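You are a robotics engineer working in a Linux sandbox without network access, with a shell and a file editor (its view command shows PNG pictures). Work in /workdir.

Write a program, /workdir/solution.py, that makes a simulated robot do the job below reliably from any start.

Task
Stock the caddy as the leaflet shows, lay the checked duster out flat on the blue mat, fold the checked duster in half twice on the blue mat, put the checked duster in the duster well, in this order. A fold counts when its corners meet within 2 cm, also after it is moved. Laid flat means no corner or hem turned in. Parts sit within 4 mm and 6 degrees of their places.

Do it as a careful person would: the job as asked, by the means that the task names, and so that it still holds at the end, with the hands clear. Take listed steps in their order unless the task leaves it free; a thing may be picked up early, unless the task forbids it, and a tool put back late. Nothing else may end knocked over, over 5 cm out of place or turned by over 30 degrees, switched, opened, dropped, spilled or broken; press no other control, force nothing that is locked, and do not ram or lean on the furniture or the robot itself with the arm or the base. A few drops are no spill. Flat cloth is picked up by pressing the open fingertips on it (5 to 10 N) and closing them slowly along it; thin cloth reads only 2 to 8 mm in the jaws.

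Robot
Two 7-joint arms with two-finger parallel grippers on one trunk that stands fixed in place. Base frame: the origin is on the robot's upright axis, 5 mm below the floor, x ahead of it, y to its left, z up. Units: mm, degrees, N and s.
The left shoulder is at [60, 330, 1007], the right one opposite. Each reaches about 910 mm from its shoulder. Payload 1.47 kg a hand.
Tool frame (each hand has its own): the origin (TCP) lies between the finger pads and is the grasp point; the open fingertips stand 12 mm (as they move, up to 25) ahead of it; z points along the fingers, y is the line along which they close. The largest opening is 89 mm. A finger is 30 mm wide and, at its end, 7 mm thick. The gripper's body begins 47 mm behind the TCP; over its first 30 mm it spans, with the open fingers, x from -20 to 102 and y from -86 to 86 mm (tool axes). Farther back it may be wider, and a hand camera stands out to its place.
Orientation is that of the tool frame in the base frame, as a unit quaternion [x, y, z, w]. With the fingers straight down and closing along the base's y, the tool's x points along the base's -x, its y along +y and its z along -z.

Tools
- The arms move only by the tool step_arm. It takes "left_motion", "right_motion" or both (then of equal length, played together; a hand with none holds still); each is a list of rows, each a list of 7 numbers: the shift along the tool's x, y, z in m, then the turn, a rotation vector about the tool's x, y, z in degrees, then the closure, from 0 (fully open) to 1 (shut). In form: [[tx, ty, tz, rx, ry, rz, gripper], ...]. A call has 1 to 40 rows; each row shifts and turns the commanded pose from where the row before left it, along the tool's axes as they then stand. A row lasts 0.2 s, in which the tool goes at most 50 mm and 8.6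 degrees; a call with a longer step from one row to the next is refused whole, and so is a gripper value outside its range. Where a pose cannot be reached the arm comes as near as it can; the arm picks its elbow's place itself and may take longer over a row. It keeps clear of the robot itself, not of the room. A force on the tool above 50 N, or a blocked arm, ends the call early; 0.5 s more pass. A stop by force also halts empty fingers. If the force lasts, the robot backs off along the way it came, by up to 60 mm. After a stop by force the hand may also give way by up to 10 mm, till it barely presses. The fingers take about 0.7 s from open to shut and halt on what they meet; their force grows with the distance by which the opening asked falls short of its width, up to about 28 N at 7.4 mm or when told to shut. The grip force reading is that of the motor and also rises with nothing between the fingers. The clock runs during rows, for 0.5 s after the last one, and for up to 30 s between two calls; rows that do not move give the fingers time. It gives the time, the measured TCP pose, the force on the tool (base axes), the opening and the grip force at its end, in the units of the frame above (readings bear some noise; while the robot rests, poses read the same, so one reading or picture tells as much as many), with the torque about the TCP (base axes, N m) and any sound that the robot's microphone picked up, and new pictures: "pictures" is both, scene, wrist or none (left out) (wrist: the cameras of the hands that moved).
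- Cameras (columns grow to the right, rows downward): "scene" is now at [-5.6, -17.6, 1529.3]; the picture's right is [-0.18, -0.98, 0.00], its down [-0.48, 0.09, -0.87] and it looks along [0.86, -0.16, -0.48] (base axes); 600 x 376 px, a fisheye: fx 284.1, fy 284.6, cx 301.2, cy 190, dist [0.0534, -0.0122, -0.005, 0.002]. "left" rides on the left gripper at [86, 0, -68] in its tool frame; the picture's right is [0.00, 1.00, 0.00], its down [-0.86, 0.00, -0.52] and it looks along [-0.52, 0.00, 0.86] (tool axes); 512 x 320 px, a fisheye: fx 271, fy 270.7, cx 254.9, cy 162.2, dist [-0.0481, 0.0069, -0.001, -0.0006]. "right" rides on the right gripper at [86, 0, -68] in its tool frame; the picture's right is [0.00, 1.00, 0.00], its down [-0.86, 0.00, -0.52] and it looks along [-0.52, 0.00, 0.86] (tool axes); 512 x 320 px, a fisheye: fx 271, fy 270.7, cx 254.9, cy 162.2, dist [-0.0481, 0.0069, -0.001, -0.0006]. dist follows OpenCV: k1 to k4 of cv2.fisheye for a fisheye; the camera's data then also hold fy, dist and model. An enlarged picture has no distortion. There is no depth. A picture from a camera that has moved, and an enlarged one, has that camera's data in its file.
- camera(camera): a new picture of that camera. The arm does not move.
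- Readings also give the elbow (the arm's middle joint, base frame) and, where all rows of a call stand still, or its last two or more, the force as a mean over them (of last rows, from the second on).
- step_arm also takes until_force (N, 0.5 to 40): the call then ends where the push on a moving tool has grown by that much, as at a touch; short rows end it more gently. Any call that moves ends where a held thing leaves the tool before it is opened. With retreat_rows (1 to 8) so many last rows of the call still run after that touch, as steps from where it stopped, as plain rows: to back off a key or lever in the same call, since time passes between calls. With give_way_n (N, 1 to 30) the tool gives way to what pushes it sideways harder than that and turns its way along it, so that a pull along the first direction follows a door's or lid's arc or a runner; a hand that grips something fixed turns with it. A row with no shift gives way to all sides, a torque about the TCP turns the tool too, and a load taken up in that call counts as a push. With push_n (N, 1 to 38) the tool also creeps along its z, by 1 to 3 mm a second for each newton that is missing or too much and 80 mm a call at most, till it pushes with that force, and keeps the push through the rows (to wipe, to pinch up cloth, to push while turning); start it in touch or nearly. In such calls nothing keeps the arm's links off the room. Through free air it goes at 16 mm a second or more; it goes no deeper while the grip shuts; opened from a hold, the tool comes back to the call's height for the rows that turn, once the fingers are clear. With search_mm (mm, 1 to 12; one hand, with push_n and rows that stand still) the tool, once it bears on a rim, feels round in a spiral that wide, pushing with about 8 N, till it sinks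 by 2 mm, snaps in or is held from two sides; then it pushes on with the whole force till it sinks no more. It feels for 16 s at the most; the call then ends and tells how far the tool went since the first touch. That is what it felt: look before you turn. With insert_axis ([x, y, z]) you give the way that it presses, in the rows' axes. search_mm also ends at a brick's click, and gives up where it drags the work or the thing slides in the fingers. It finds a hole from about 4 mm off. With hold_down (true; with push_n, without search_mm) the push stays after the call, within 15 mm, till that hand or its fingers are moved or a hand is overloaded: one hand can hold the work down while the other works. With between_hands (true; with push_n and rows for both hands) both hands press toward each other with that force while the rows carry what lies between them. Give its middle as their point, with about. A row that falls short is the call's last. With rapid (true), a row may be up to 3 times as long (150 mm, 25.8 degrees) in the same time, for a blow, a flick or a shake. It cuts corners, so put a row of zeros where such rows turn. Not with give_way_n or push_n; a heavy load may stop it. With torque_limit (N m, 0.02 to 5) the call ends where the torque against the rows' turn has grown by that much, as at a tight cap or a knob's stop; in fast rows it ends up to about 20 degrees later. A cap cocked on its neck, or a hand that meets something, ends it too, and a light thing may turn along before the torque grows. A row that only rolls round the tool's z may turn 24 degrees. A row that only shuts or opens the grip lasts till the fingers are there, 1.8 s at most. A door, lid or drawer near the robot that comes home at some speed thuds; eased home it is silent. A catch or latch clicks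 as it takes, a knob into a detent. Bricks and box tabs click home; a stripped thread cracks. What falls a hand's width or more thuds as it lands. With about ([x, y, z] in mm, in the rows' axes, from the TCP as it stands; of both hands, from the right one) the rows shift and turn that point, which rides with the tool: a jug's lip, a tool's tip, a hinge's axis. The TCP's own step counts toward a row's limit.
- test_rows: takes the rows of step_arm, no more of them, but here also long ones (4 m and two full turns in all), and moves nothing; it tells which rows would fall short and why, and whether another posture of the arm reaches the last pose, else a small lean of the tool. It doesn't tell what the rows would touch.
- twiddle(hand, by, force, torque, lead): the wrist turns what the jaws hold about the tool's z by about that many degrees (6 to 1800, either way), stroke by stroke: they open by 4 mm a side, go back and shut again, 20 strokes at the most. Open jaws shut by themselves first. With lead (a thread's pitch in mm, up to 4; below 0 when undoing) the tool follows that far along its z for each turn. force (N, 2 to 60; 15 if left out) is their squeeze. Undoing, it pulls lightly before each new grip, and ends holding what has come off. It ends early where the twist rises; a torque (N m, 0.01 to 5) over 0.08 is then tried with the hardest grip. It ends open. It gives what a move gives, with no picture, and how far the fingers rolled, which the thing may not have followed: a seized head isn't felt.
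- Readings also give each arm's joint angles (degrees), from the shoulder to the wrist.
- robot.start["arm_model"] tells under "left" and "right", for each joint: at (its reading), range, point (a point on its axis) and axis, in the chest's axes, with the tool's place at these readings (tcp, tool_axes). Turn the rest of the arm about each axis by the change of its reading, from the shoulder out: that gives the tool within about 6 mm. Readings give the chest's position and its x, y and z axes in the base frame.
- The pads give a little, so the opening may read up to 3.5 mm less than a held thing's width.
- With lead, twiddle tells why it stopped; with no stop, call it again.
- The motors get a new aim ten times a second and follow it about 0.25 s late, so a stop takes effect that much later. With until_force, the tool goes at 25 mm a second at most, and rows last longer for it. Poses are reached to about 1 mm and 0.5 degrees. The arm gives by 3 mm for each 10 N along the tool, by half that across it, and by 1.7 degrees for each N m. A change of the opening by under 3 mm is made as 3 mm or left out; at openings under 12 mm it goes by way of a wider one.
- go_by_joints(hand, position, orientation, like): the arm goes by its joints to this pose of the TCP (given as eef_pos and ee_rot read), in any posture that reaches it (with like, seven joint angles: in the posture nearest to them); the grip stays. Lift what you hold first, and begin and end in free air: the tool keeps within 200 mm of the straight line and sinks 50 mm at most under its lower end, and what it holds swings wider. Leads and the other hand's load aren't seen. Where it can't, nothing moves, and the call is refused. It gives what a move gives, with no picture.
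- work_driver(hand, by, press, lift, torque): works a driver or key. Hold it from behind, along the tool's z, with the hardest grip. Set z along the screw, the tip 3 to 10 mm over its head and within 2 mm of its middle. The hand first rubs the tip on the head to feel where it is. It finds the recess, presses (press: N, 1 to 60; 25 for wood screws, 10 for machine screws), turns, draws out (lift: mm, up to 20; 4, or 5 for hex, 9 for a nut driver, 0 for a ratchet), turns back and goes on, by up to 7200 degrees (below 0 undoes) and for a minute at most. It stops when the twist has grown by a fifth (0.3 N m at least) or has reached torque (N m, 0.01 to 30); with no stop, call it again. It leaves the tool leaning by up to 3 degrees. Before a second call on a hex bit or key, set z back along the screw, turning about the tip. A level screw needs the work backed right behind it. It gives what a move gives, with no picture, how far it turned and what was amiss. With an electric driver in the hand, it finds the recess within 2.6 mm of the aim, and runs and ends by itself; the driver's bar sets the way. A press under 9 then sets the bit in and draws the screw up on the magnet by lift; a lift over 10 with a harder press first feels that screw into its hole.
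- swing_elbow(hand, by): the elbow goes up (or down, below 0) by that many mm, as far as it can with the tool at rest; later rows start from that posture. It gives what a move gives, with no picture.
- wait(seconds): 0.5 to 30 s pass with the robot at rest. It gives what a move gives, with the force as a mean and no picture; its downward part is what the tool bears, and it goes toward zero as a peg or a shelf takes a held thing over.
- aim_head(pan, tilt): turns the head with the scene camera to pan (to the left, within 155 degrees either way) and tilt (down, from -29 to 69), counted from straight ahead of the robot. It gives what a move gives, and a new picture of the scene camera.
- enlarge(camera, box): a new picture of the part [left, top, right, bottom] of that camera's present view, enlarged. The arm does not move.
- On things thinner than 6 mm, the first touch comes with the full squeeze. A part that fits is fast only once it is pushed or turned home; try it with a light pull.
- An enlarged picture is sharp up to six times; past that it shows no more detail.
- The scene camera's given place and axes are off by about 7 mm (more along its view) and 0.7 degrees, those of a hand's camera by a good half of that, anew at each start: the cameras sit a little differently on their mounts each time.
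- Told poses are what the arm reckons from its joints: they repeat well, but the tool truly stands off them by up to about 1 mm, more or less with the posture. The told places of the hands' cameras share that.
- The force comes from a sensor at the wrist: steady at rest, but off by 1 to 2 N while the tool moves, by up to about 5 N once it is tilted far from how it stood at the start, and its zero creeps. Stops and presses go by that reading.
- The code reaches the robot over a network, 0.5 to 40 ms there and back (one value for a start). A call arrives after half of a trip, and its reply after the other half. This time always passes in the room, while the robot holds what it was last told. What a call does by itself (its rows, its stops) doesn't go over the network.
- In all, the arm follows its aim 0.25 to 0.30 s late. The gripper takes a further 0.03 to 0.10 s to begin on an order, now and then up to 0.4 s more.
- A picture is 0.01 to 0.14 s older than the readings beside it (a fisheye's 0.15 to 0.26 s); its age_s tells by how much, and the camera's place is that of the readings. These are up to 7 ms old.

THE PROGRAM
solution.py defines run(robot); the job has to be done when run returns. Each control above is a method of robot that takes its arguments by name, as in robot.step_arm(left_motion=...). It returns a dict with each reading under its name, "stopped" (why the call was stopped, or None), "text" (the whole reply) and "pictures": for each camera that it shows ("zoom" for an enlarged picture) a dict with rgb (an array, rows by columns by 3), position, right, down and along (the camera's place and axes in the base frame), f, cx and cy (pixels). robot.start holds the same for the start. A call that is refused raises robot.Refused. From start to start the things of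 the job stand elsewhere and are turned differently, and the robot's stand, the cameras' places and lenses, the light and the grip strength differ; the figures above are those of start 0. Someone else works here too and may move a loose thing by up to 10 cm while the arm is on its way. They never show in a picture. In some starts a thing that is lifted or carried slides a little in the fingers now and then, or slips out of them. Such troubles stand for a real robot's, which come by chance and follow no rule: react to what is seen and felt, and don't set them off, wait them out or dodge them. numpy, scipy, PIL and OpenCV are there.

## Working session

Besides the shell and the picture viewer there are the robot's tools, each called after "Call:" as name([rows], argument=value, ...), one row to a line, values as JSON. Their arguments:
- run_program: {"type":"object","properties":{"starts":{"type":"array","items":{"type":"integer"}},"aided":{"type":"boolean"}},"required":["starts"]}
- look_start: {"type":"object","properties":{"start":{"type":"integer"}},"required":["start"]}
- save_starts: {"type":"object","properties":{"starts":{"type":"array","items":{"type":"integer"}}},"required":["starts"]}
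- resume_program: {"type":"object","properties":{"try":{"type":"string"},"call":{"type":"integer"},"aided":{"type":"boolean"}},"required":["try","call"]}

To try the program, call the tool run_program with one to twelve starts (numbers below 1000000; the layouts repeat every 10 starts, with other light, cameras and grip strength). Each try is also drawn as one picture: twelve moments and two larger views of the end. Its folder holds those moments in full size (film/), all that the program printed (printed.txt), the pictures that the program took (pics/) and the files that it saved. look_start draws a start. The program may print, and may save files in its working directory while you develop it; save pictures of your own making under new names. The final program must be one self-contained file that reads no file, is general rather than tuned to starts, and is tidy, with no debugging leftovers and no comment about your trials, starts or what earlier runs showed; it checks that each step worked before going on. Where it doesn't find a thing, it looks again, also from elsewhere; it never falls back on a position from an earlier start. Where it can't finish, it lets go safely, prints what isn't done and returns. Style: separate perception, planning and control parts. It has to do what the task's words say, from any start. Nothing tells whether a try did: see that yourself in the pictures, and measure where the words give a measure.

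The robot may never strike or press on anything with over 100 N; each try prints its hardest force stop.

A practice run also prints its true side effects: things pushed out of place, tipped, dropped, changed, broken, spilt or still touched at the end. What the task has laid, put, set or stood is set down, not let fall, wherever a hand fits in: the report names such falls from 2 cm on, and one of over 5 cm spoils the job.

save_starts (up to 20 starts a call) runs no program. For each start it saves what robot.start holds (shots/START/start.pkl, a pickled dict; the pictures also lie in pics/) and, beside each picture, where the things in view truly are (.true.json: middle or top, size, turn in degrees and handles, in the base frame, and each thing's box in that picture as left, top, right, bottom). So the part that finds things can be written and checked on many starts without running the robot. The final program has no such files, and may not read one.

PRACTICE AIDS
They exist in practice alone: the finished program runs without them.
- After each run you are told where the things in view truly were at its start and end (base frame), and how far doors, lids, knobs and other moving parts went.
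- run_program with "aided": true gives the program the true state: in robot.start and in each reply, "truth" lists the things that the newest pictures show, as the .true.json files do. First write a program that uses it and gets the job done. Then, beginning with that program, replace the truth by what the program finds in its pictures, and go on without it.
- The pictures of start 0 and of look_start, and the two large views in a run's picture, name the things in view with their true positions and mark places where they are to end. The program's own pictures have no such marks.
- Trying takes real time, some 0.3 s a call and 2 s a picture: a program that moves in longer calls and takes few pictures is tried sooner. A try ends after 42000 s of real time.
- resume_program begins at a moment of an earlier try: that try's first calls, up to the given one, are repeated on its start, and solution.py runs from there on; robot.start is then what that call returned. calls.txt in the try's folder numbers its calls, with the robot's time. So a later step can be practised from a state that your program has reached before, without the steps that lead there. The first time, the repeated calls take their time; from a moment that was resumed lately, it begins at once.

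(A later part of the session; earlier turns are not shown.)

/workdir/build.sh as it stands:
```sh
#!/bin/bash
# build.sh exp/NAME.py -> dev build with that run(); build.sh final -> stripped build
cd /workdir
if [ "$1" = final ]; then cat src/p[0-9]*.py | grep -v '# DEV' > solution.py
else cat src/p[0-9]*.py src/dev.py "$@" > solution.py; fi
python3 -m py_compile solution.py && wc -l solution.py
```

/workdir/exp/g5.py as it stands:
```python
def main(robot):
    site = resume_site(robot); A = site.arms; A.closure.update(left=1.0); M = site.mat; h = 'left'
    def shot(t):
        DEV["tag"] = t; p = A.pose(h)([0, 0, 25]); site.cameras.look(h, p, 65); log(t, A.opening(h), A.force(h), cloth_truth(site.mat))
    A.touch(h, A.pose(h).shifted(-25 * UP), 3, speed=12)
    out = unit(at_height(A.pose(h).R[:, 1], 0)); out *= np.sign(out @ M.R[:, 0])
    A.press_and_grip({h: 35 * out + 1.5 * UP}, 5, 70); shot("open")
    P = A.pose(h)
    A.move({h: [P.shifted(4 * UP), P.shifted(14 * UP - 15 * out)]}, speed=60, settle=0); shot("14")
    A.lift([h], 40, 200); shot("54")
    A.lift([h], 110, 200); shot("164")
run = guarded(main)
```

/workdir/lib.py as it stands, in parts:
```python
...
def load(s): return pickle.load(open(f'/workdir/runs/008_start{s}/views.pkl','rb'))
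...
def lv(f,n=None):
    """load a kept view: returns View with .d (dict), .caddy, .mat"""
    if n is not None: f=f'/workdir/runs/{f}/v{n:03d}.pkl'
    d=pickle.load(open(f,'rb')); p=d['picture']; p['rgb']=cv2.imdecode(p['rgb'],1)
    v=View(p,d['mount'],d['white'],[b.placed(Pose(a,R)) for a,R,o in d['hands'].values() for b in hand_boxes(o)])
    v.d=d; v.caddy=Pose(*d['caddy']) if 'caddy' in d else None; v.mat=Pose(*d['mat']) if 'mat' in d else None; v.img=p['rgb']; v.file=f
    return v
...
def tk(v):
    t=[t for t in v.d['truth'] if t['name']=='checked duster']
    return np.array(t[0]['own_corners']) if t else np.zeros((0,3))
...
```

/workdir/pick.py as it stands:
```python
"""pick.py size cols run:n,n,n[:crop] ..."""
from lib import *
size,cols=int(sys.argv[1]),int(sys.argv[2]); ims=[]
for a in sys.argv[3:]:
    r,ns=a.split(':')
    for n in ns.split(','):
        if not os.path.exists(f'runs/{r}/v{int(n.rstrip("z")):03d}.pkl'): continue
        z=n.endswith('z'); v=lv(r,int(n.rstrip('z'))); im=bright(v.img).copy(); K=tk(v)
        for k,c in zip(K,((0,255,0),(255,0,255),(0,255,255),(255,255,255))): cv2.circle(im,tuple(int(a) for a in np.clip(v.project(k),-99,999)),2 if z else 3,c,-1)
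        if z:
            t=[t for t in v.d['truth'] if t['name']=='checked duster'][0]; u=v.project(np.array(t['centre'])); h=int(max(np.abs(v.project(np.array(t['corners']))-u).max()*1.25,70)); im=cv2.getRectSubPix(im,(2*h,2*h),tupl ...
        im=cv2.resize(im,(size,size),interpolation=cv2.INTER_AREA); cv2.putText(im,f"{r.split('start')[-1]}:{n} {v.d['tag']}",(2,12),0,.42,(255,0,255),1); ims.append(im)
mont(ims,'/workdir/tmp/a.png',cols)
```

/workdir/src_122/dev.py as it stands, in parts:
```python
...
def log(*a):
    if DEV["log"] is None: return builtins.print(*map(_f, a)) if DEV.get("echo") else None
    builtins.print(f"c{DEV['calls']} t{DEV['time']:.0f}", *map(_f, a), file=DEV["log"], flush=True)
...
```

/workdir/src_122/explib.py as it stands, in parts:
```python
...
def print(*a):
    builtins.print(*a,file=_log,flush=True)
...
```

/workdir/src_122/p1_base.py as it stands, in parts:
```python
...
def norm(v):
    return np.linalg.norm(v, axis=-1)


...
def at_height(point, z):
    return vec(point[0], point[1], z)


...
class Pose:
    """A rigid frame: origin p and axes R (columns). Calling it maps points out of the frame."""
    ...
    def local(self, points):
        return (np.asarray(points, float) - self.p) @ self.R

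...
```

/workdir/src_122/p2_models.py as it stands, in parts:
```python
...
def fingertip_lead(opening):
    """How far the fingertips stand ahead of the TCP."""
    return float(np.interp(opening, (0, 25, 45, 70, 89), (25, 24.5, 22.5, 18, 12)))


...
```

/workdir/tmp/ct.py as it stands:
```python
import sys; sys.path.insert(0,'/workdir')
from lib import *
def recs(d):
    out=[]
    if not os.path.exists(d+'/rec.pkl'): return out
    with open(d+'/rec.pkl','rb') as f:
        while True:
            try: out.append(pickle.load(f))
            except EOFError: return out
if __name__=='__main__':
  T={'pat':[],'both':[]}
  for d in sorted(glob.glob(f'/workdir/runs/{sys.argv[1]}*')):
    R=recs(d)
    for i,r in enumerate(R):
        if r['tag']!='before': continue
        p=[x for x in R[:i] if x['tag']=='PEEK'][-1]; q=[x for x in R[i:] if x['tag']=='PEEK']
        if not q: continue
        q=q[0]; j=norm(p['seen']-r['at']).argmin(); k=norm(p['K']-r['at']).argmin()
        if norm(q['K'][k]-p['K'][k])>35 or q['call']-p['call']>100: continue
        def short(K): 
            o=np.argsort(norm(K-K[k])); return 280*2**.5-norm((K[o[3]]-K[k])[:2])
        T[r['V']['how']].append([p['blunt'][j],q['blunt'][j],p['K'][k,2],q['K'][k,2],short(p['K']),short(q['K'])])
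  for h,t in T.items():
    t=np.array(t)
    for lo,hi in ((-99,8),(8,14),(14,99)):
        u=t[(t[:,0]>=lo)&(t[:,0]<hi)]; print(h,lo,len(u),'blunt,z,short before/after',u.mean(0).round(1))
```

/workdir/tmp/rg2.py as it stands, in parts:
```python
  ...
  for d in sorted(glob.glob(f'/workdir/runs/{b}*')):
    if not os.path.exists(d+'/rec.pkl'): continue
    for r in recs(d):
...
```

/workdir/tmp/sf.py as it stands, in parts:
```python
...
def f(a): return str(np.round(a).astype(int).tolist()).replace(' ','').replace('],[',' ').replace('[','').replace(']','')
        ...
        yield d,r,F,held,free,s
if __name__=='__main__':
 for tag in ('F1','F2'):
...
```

```bash
cd /workdir; cat runs/125_start200/log.txt | cut -c1-170; sed -i 's/A.press_and_grip({h: 25 \* out + 1.5 \* UP}, 5, 50)/A.press_and_grip({h: 35 * out + 1.5 * UP}, 5, 70)/' exp/g5.py; ./build.sh tmp/site.py exp/g5.py
```

```text
c3 t800 site 22_start200
c6 t806 open 51.20 [ 0.6 -0.3  3.9] [[111,-51,7],[102,213,6],[-161,242,1],[-176,-39,1]] open 0.94 top 11
c7 t807    off left [788.7 -64.3 783.  -45.9  30.8 -26. ] 3.23 0.20 20.85 [19.60 69.60 14.10 57.80 -1.40 14.80 -24.70] []
c8 t807 14 50.00 [0.5 0.3 0.1] [[112,-50,7],[94,206,17],[-161,242,1],[-176,-39,1]] open 0.91 top 25
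c10 t808 54 50.00 [0.8 0.  0.2] [[112,-50,7],[93,205,57],[-161,242,1],[-176,-39,1]] open 0.91 top 65
c12 t810 164 50.00 [0.6 0.3 0.1] [[154,29,4],[93,205,165],[-79,263,12],[-119,-8,1]] open 0.68 top 172
2887 solution.py
```

Call:
resume_program(try="122_start200", call=375, aided=true)

```text
start 200: the program ran to its end; ended at 812 s after 12 calls; force stops 0; side effects: none; picture: runs/126_start200/film.png
truly, at the start (base frame, mm): chalk carton middle [568.0, 447.0, 799.0], turned -89.0 degrees; chalk carton middle [570.0, 359.0, 799.0], turned -89.0 degrees; chalk carton middle [572.0, 271.0, 799.0], turned -89.0 degrees; chalk carton middle [574.0, 183.0, 799.0], turned -89.0 degrees; board rubber middle [586.0, -2.0, 774.0], turned 9.0 degrees; chalk holder middle [730.0, 17.0, 808.0], turned -89.0 degrees; checked duster middle [722.0, -270.0, 763.0], its own corners [[716.0, -217.0, 746.0], [643.0, -245.0, 762.0], [757.0, -409.0, 746.0], [777.0, -230.0, 748.0]], 25% lying open; blue mat top [723.0, -257.0, 745.0], turned -89.0 degrees; duster well top [747.0, 172.0, 761.0], turned -89.0 degrees; caddy kit board middle [697.0, 242.0, 763.0], turned -89.0 degrees; blackboard caddy middle [745.0, 243.0, 774.0], turned -89.0 degrees
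truly, at the end (base frame, mm): chalk carton middle [715.0, 386.0, 804.0], turned -89.0 degrees; board rubber middle [789.0, 310.0, 779.0], turned 91.0 degrees; chalk holder middle [676.0, 308.0, 815.0], turned -59.0 degrees; checked duster middle [718.0, -139.0, 749.0], its own corners [[875.0, -264.0, 752.0], [831.0, -18.0, 759.0], [577.0, -12.0, 746.0], [589.0, -284.0, 746.0]], 90% lying open; blue mat top [723.0, -257.0, 745.0], turned -89.0 degrees; duster well top [747.0, 172.0, 761.0], turned -89.0 degrees; blackboard set leaflet middle [975.0, -256.0, 878.0], turned -83.0 degrees; school t-shirt middle [987.0, 193.0, 781.0], its own corners (two of the hem, then the upper outer ends) [[907.0, 196.0, 747.0], [982.0, 216.0, 747.0], [1006.0, 95.0, 746.0], [925.0, 265.0, 748.0]], the middle of its top edge [1081.0, 142.0, 747.0], 17% lying open; blackboard caddy middle [745.0, 243.0, 774.0], turned -89.0 degrees; caddy kit board middle [697.0, 242.0, 763.0], turned -89.0 degrees
```

```bash
cd /workdir; cat runs/126_start200/log.txt | cut -c1-170; python3 pick.py 380 4 125_start200:1,2,3,4 126_start200:1,2,3,4 >/dev/null 2>&1
```

```text
c3 t800 site 22_start200
c6 t807 open 71.20 [-0.4  0.3  4.5] [[126,-36,7],[115,229,7],[-156,250,1],[-161,-29,1]] open 0.94 top 11
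c7 t808    off left [796.  -56.9 779.3 -46.   30.6 -26. ] 3.99 0.24 16.78 [18.90 71.10 14.70 55.40 -1.40 16.00 -25.80] []
c8 t808 14 69.20 [0.8 0.1 0.2] [[126,-35,7],[109,223,16],[-155,249,1],[-161,-29,1]] open 0.92 top 19
c10 t809 54 69.20 [ 0.   0.4 -0.5] [[126,-35,7],[108,221,56],[-154,249,1],[-161,-29,1]] open 0.91 top 60
c12 t812 164 69.20 [0.4 0.2 0.2] [[152,-10,7],[113,237,14],[-140,248,1],[-134,-24,1]] open 0.9 top 24
```

View /workdir/tmp/a.png

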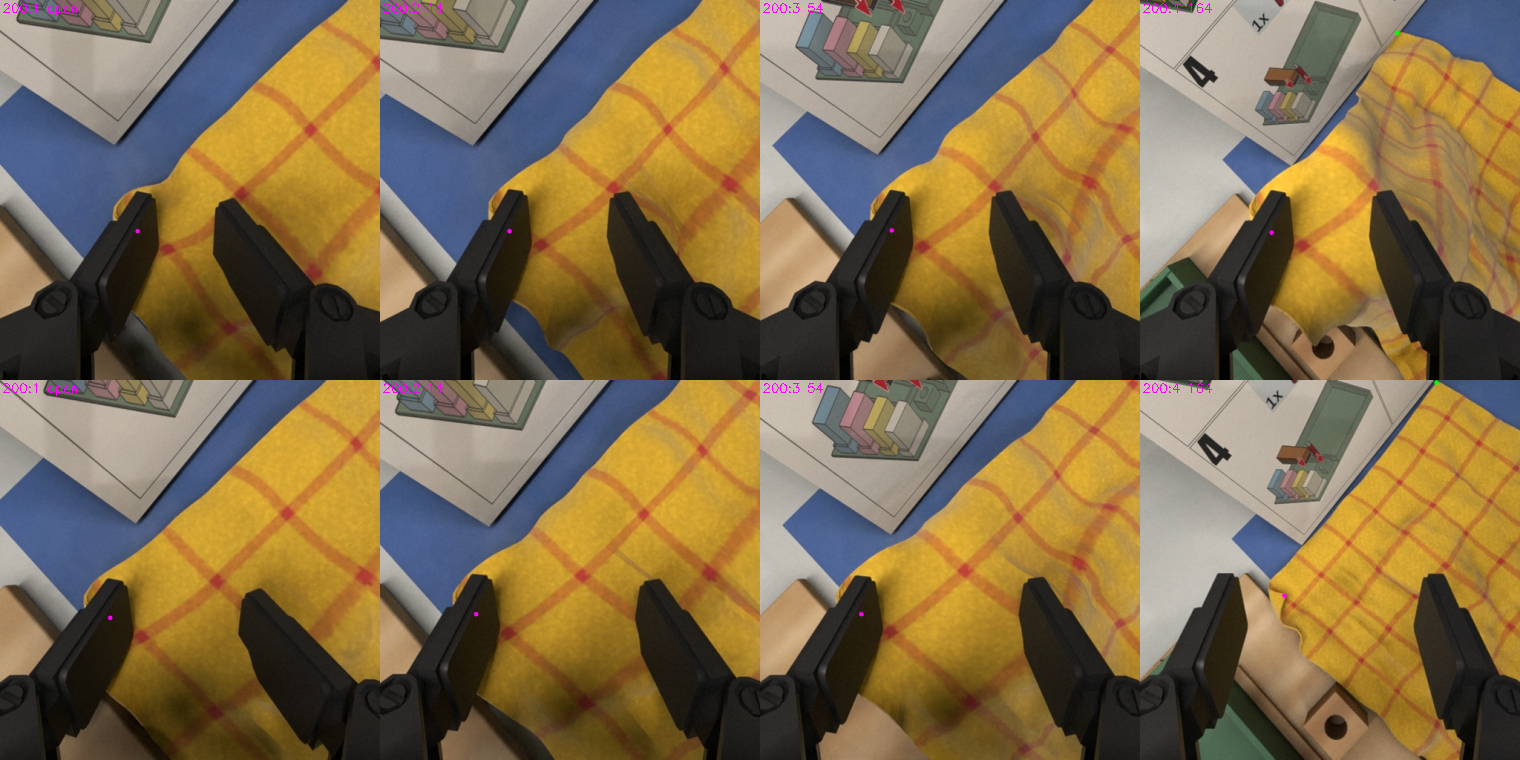

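```bash
cd /workdir; python3 - <<'E'
from lib import *
for r,ns in (('124_start200',(1,3,5,7)),('125_start200',(1,2,3,4)),('126_start200',(1,2,3))):
    for n in ns:
        v=lv(r,n); p,R,o=v.d['hands']['left']; q=Pose(p,R).local(tk(v)[1]); print(r[:3],n,'x %.1f  behind pad %.1f  above tip %.1f'%(q[0],abs(q[1])-o/2,fingertip_lead(o)-q[2]))
E
cat > tmp/mv2.py <<'E'
import sys; sys.path.insert(0,'/workdir')
from lib import *
import re
# for each smoothing stroke: truth before (last view), after stroke (next view), after pat (view after that)
rows=[]
def K(d,n):
    x=pickle.load(open(f'{d}/v{n:03d}.pkl','rb')); t=[t for t in x['truth'] if t['name']=='checked duster']
    return Pose(*x['mat']).local(t[0]['own_corners']) if t else None
for d in sorted(sum((glob.glob(f'/workdir/runs/{b}_start*') for b in '104,109,120,122'.split(',')),[])):
    L=open(d+'/log.txt').read().split('\n'); B=None
    for i,l in enumerate(L):
        if ' peek ' in l: B=[(np.array(list(map(float,a.split()))),int(b)) for a,b in re.findall(r'\[([-0-9. ]+)\] (-?\d+)\]',l)]
        m=re.search(r' smooth (\d+) \[\[(\w+) \[(.*?)\] \[(.*?)\]',l)
        if m:
            n=int(m[1]); p=np.array(list(map(float,m[3].split()))); tilt=norm(np.array(list(map(float,m[4].split())))[1:])
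            a,b,c=K(d,n),K(d,n+1),K(d,n+2)
            if a is None: continue
            k=norm(a[:,:2]-p).argmin(); o=[j for j in range(4) if j!=k]; bl=min(B,key=lambda t:norm(t[0]-p))[1]
            tr='has been moved' in L[i+1]
            mv=lambda x,y: 999 if y is None else float(norm(x[o]-y[o]).mean())
            ext=lambda x: np.nan if x is None else float(norm(x[k]-x[o].mean(0)))
            rows.append((int(d[-3:]),n,bl,tilt,a[k,2],mv(a,b),np.nan if tr or b is None else mv(b,c),ext(a),ext(b),np.nan if tr else ext(c),np.nan if tr or c is None else c[k,2]))
A=np.array(rows); np.save('/workdir/tmp/mv2.npy',A)
for lo,hi in ((-9,5),(5,9),(9,13),(13,16),(16,20),(20,99)):
    S=A[(A[:,2]>=lo)&(A[:,2]<hi)]; ok=S[:,5]<15
    print(f"blunt {lo}..{hi} n {len(S)} z {S[:,4].mean():.1f}->{np.nanmean(S[ok,10]):.1f} stroke>15: {(S[:,5]>15).sum()} >60: {(S[:,5]>60).sum()} | pat>15: {(S[:,6]>15).sum()} >60: {(S[:,6]>60).sum()} | extent {np.nanmean(S[ok,7]):.1f} {np.nanmean(S[ok,8]):.1f} {np.nanmean(S[ok,9]):.1f}")
for lo,hi in ((0,10),(10,20),(20,30),(30,60)):
    S=A[(A[:,3]>=lo)&(A[:,3]<hi)]; print('tilt',lo,hi,len(S),(S[:,5]>15).sum(),(S[:,5]>60).sum(),(S[:,5]>160).sum())
E
python3 tmp/mv2.py
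```

```text
124 1 x -7.1  behind pad 15.7  above tip 0.6
124 3 x -8.2  behind pad 4.8  above tip 6.8
124 5 x -7.2  behind pad 9.4  above tip 6.5
124 7 x -7.6  behind pad 9.5  above tip 6.0
125 1 x -7.4  behind pad -4.0  above tip 2.2
125 2 x -7.5  behind pad 0.3  above tip 2.1
125 3 x -7.3  behind pad -0.7  above tip 1.7
125 4 x -7.5  behind pad -0.8  above tip 2.1
126 1 x -6.3  behind pad -3.5  above tip 2.8
126 2 x -6.3  behind pad 3.5  above tip 1.1
126 3 x -6.7  behind pad 1.7  above tip 1.1
blunt -9..5 n 31 z 4.1->3.0 stroke>15: 2 >60: 1 | pat>15: 6 >60: 2 | extent 268.7 269.5 268.0
blunt 5..9 n 20 z 5.2->3.7 stroke>15: 1 >60: 1 | pat>15: 3 >60: 1 | extent 260.6 264.1 264.7
blunt 9..13 n 61 z 8.5->8.0 stroke>15: 6 >60: 1 | pat>15: 7 >60: 3 | extent 260.2 264.4 262.9
blunt 13..16 n 59 z 10.9->11.4 stroke>15: 3 >60: 2 | pat>15: 5 >60: 2 | extent 255.9 261.7 258.9
blunt 16..20 n 89 z 12.4->12.1 stroke>15: 10 >60: 6 | pat>15: 2 >60: 1 | extent 253.5 259.6 259.3
blunt 20..99 n 71 z 16.1->13.1 stroke>15: 15 >60: 4 | pat>15: 6 >60: 2 | extent 246.1 257.2 255.1
tilt 0 10 94 5 1 0
tilt 10 20 63 6 3 0
tilt 20 30 108 17 8 1
tilt 30 60 66 9 3 3
```

```bash
cd /workdir; cat > tmp/mv3.py <<'E'
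import glob,re,sys,numpy as np
n=0;out=[]
for d in sorted(sum((glob.glob(f'/workdir/runs/{b}_start*') for b in '097,104,109,120,122'.split(',')),[])):
    K=None; w=None
    for l in open(d+'/log.txt'):
        if ' width ' in l: w=l.split('] [')[-1].strip()
        m=re.search(r' down (\d+) (\[\[.*\]\])',l)
        if m and w: K=np.array(eval(m[2]))
        m=re.search(r'LOOK (\d+) share (\S+) .*\| (\[\[.*\]\])',l)
        if m:
            if K is not None:
                D=np.sort(np.linalg.norm(np.array(eval(m[3]))-K,axis=1)).round().astype(int); n+=1
                if D[1]>12 or D[3]>70: out.append(f"{d[-3:]} v{m[1]} {m[2]} op {w} {D.tolist()}")
            K=w=None
print(n,len(out)); print('\n'.join(out))
E
python3 tmp/mv3.py; sed -i 's/np.nan if tr or c is None else c\[k,2\]))/np.nan if tr or c is None else c[k,2],np.nan if b is None else b[k,2]))/' tmp/mv2.py; python3 tmp/mv2.py >/dev/null; python3 - <<'E'
import numpy as np
A=np.load('/workdir/tmp/mv2.npy'); ok=(A[:,5]<15)&(A[:,6]<15); S=A[ok]
for lo,hi in ((-5,4),(4,8),(8,12),(12,16),(16,20),(20,50)):
    T=S[(S[:,11]>=lo)&(S[:,11]<hi)]; print('z after stroke',lo,hi,len(T),'before %.1f stroke %.1f pat %.1f'%(T[:,4].mean(),T[:,11].mean(),T[:,10].mean()),'ext %.1f %.1f %.1f'%tuple(T[:,7:10].mean(0)))
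print(np.sort(A[A[:,2]<9][:,4]).round())
E
```

```text
425 24
106 v53 0.18 op 1.60 6.40] [33, 145, 150, 290]
t91 v135 0.62 op 3.10 2.40] [12, 13, 35, 37]
t93 v48 0.61 op 2.50 4.50] [2, 33, 50, 58]
122 v53 0.66 op 2.70 3.30] [0, 17, 19, 26]
134 v60 0.99 op 1.90 1.90] [0, 2, 9, 71]
135 v43 0.45 op 2.00 3.60] [7, 20, 26, 45]
137 v54 0.44 op 2.50 2.50] [6, 11, 44, 79]
137 v80 0.59 op 2.00 2.50] [7, 13, 13, 15]
193 v64 0.98 op 2.10 1.70] [4, 13, 16, 63]
194 v152 0.95 op 2.10 2.10] [2, 3, 17, 72]
194 v227 0.95 op 2.10 1.60] [1, 1, 25, 71]
194 v250 0.94 op 1.60 1.60] [0, 2, 12, 85]
195 v56 0.25 op 1.90 2.90] [17, 21, 60, 83]
196 v58 0.76 op 1.60 2.40] [1, 13, 41, 44]
198 v66 0.97 op 1.60 2.30] [0, 0, 20, 85]
202 v323 0.76 op 1.60 2.40] [19, 38, 59, 110]
202 v419 0.54 op 1.60 2.00] [66, 103, 115, 164]
203 v65 0.65 op 2.00 2.00] [2, 17, 34, 59]
203 v104 0.74 op 2.00 1.70] [74, 84, 85, 113]
203 v158 0.70 op 2.00 1.70] [113, 122, 148, 154]
204 v54 0.00 op 2.40 3.60] [747, 764, 841, 994]
208 v87 0.54 op 1.70 1.70] [117, 128, 130, 135]
209 v84 0.76 op 2.10 2.40] [4, 5, 24, 72]
214 v92 0.93 op 2.50 2.10] [0, 0, 7, 88]
z after stroke -5 4 57 before 3.2 stroke 1.5 pat 1.5 ext 258.0 262.5 262.8
z after stroke 4 8 39 before 8.8 stroke 6.3 pat 6.1 ext 263.5 266.7 267.4
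z after stroke 8 12 66 before 11.1 stroke 10.3 pat 9.4 ext 256.3 262.4 263.6
z after stroke 12 16 55 before 14.1 stroke 13.8 pat 13.3 ext 252.7 261.0 262.0
z after stroke 16 20 38 before 17.5 stroke 17.7 pat 17.3 ext 251.1 258.4 259.3
z after stroke 20 50 11 before 20.1 stroke 21.5 pat 21.1 ext 242.1 246.0 246.6
[ 0.  0.  0.  0.  0.  0.  1.  1.  1.  1.  1.  1.  1.  1.  1.  1.  1.  1.
  1.  2.  2.  2.  2.  2.  2.  3.  3.  3.  4.  4.  5.  5.  5.  5.  6.  6.
  6.  6.  7.  8.  8.  8.  9.  9.  9. 10. 13. 13. 14. 15. 18.]
```

```bash
cd /workdir && cat > tmp/b2.py <<'E'
import sys; sys.path.insert(0,'/workdir/tmp')
from sf import *
rows=[]
for d in sorted(sum((glob.glob(f'/workdir/runs/{a}_*') for a in sys.argv[1].split(',')),[])):
    if not os.path.exists(d+'/rec.pkl'): continue
    for r in recs(d):
        t=r['tag']
        if t=='FLAT': fl=r; o=[norm(fl['K'][:,:2]-fl['seen'][k][:2]).argmin() for k in range(4)]
        if t=='F1': f1=r
        if t=='TURNED': lt=r['K'][o[2],0]<r['K'][o[1],0]; idx=[1,0,3,2] if lt else [2,3,0,1]; L=[o[k] for k in idx]
        if t=='F2':
            K=r['K'][L]; K1=f1['K'][L]*np.c_[np.ones(4),np.array([-1,-1,1,1])*(1 if lt else -1),np.ones(4)]
            row=dict(run=d.split('/')[-1].replace('start',''),lt=lt,b=np.array(fl['blunt'])[idx],z=fl['K'][L,2],F1=np.array([K1[1]-K1[0],K1[2]-K1[3]]),F2=np.c_[K[:,1]*(1 if lt else -1),K[:,0],K[:,2]],F=r['F']); rows.append(row)
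        if t=='WELL': K=r['K'][L]-[0,0,16]; row['W']=K[:,[1,0,2]] if lt else K
def sp(K): return norm(K[:,None]-K).max()
def c(K): return K-at_height(K.mean(0),0)
rows=[r for r in rows if sp(r['F2'])<38]
if __name__=='__main__':
  for r in rows:
    if max(sp(r['F2']),sp(r.get('W',r['F2'])))>19.5: print(r['run'],'LT' if r['lt'] else 'mi','z',f(r['z']),'|F1',f(r['F1']),'|F2',f(c(r['F2'])),round(sp(r['F2'])),*(('|W',f(c(r['W'])),round(sp(r['W']))) if 'W' in r else ()))
  for name,sel in (('old',lambda r:r['run']<'11'),('new LT',lambda r:r['run']>'11' and r['lt']),('new mi',lambda r:not r['lt'])):
    R=[r for r in rows if sel(r) and 'W' in r]
    if not R: continue
    print(name,len(R),'F1',f(np.mean([r['F1'] for r in R],0)),'sd',f(np.std([r['F1'] for r in R],0)))
    for s in('F2','W'): X=np.array([c(r[s]) for r in R]); print('  ',s,'%.1f'%np.mean([sp(x) for x in X]),f(X.mean(0)),'sd',f(X.std(0)))
E
python3 tmp/b2.py 104,109,120,122
```

```text
104_110 LT z 1,1,1,4 |F1 1,-4,8 3,5,10 |F2 4,2,1 4,-2,10 1,-1,14 -9,2,16 20 |W 2,4,1 4,0,5 0,-2,6 -6,-1,14 16
104_113 LT z 4,1,1,1 |F1 5,-6,15 11,1,15 |F2 4,6,1 7,-1,14 -2,3,12 -8,-9,22 28 |W 5,7,1 6,1,15 -4,5,10 -7,-13,20 30
109_130 LT z 11,8,1,2 |F1 -1,-7,0 12,-16,5 |F2 -1,5,3 -1,-3,4 11,-9,4 -9,8,6 26 |W -2,5,3 -1,0,4 9,-6,5 -5,2,10 17
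109_133 LT z 15,8,2,2 |F1 10,-13,-7 -6,-4,15 |F2 -5,9,7 7,-3,2 1,-3,6 -4,-3,27 27 |W -5,8,5 7,2,2 -1,-2,6 -1,-9,24 26
109_137 LT z 9,2,2,7 |F1 8,-3,15 -13,-8,7 |F2 -3,-1,3 6,1,16 -4,-3,13 1,3,25 23 |W 1,0,2 5,1,16 -5,0,15 -1,-1,22 20
120_191 LT z 6,8,1,13 |F1 -1,-2,1 10,16,17 |F2 2,-1,4 4,-3,4 4,11,12 -10,-6,11 22 |W 3,-3,5 0,0,6 2,13,13 -5,-10,12 24
120_194 mi z 4,13,1,11 |F1 0,-9,2 17,-12,2 |F2 -1,2,1 -3,0,3 13,-5,5 -9,4,11 24
120_194 mi z 14,4,1,20 |F1 -5,-1,-1 -6,12,3 |F2 2,3,3 -4,3,5 -4,6,5 6,-12,8 20 |W -1,4,1 -3,3,3 -4,7,3 7,-13,7 22
120_197 LT z 6,2,2,12 |F1 1,-18,7 -6,6,-1 |F2 -3,3,4 -2,-14,11 2,7,6 4,4,8 21 |W -2,3,6 -3,-11,9 0,6,11 5,3,11 18
122_203 LT z 3,0,18,0 |F1 -4,-16,10 3,12,2 |F2 4,0,1 -2,-15,10 2,15,5 -4,1,19 31 |W -2,2,0 -4,-13,8 7,17,11 -1,-6,20 32
122_206 LT z 1,13,1,10 |F1 0,-15,3 7,0,8 |F2 -1,3,1 -4,-14,3 7,4,1 -2,7,9 22 |W -4,6,1 -3,-10,3 6,5,6 1,0,10 18
122_207 LT z 11,2,2,17 |F1 0,-4,2 3,-9,10 |F2 -2,10,6 -2,5,7 2,-10,4 2,-5,5 20 |W -5,4,5 -2,2,6 5,-3,4 2,-3,6 12
122_211 mi z 11,8,2,12 |F1 -7,10,-6 1,-6,-3 |F2 5,-8,5 -2,1,2 1,0,4 -4,7,2 18 |W 8,-13,8 -1,4,2 -2,3,4 -5,7,2 24
122_214 LT z 1,8,1,11 |F1 7,15,7 -1,-1,3 |F2 -9,-11,1 1,3,6 7,0,8 1,7,7 21 |W -12,-8,1 1,3,7 7,2,4 3,3,11 22
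old 23 F1 0,-2,4 -1,0,5 sd 6,5,5 6,6,5
   F2 15.0 0,0,3 1,-2,6 1,1,9 -2,1,12 sd 3,4,2 4,3,4 3,4,4 4,4,6
   W 14.8 0,2,3 0,0,6 1,2,8 0,-4,13 sd 2,3,2 4,3,4 3,4,4 4,4,5
new LT 10 F1 1,-3,2 2,3,4 sd 3,11,5 5,7,6
   F2 18.7 -2,0,3 -1,-5,6 3,4,6 -1,1,8 sd 3,6,3 3,7,3 3,6,4 4,5,5
   W 18.0 -4,1,3 -2,-3,6 4,5,7 2,-3,9 sd 4,4,2 2,6,2 3,6,4 3,4,5
new mi 11 F1 -3,1,5 1,1,4 sd 5,4,6 6,5,3
   F2 13.7 1,-2,3 0,-1,5 0,1,5 -1,2,7 sd 3,4,2 3,3,2 4,3,2 4,5,2
   W 15.2 2,-2,2 0,-1,5 -1,3,5 -1,0,7 sd 4,5,2 3,4,2 3,3,3 5,5,2
```

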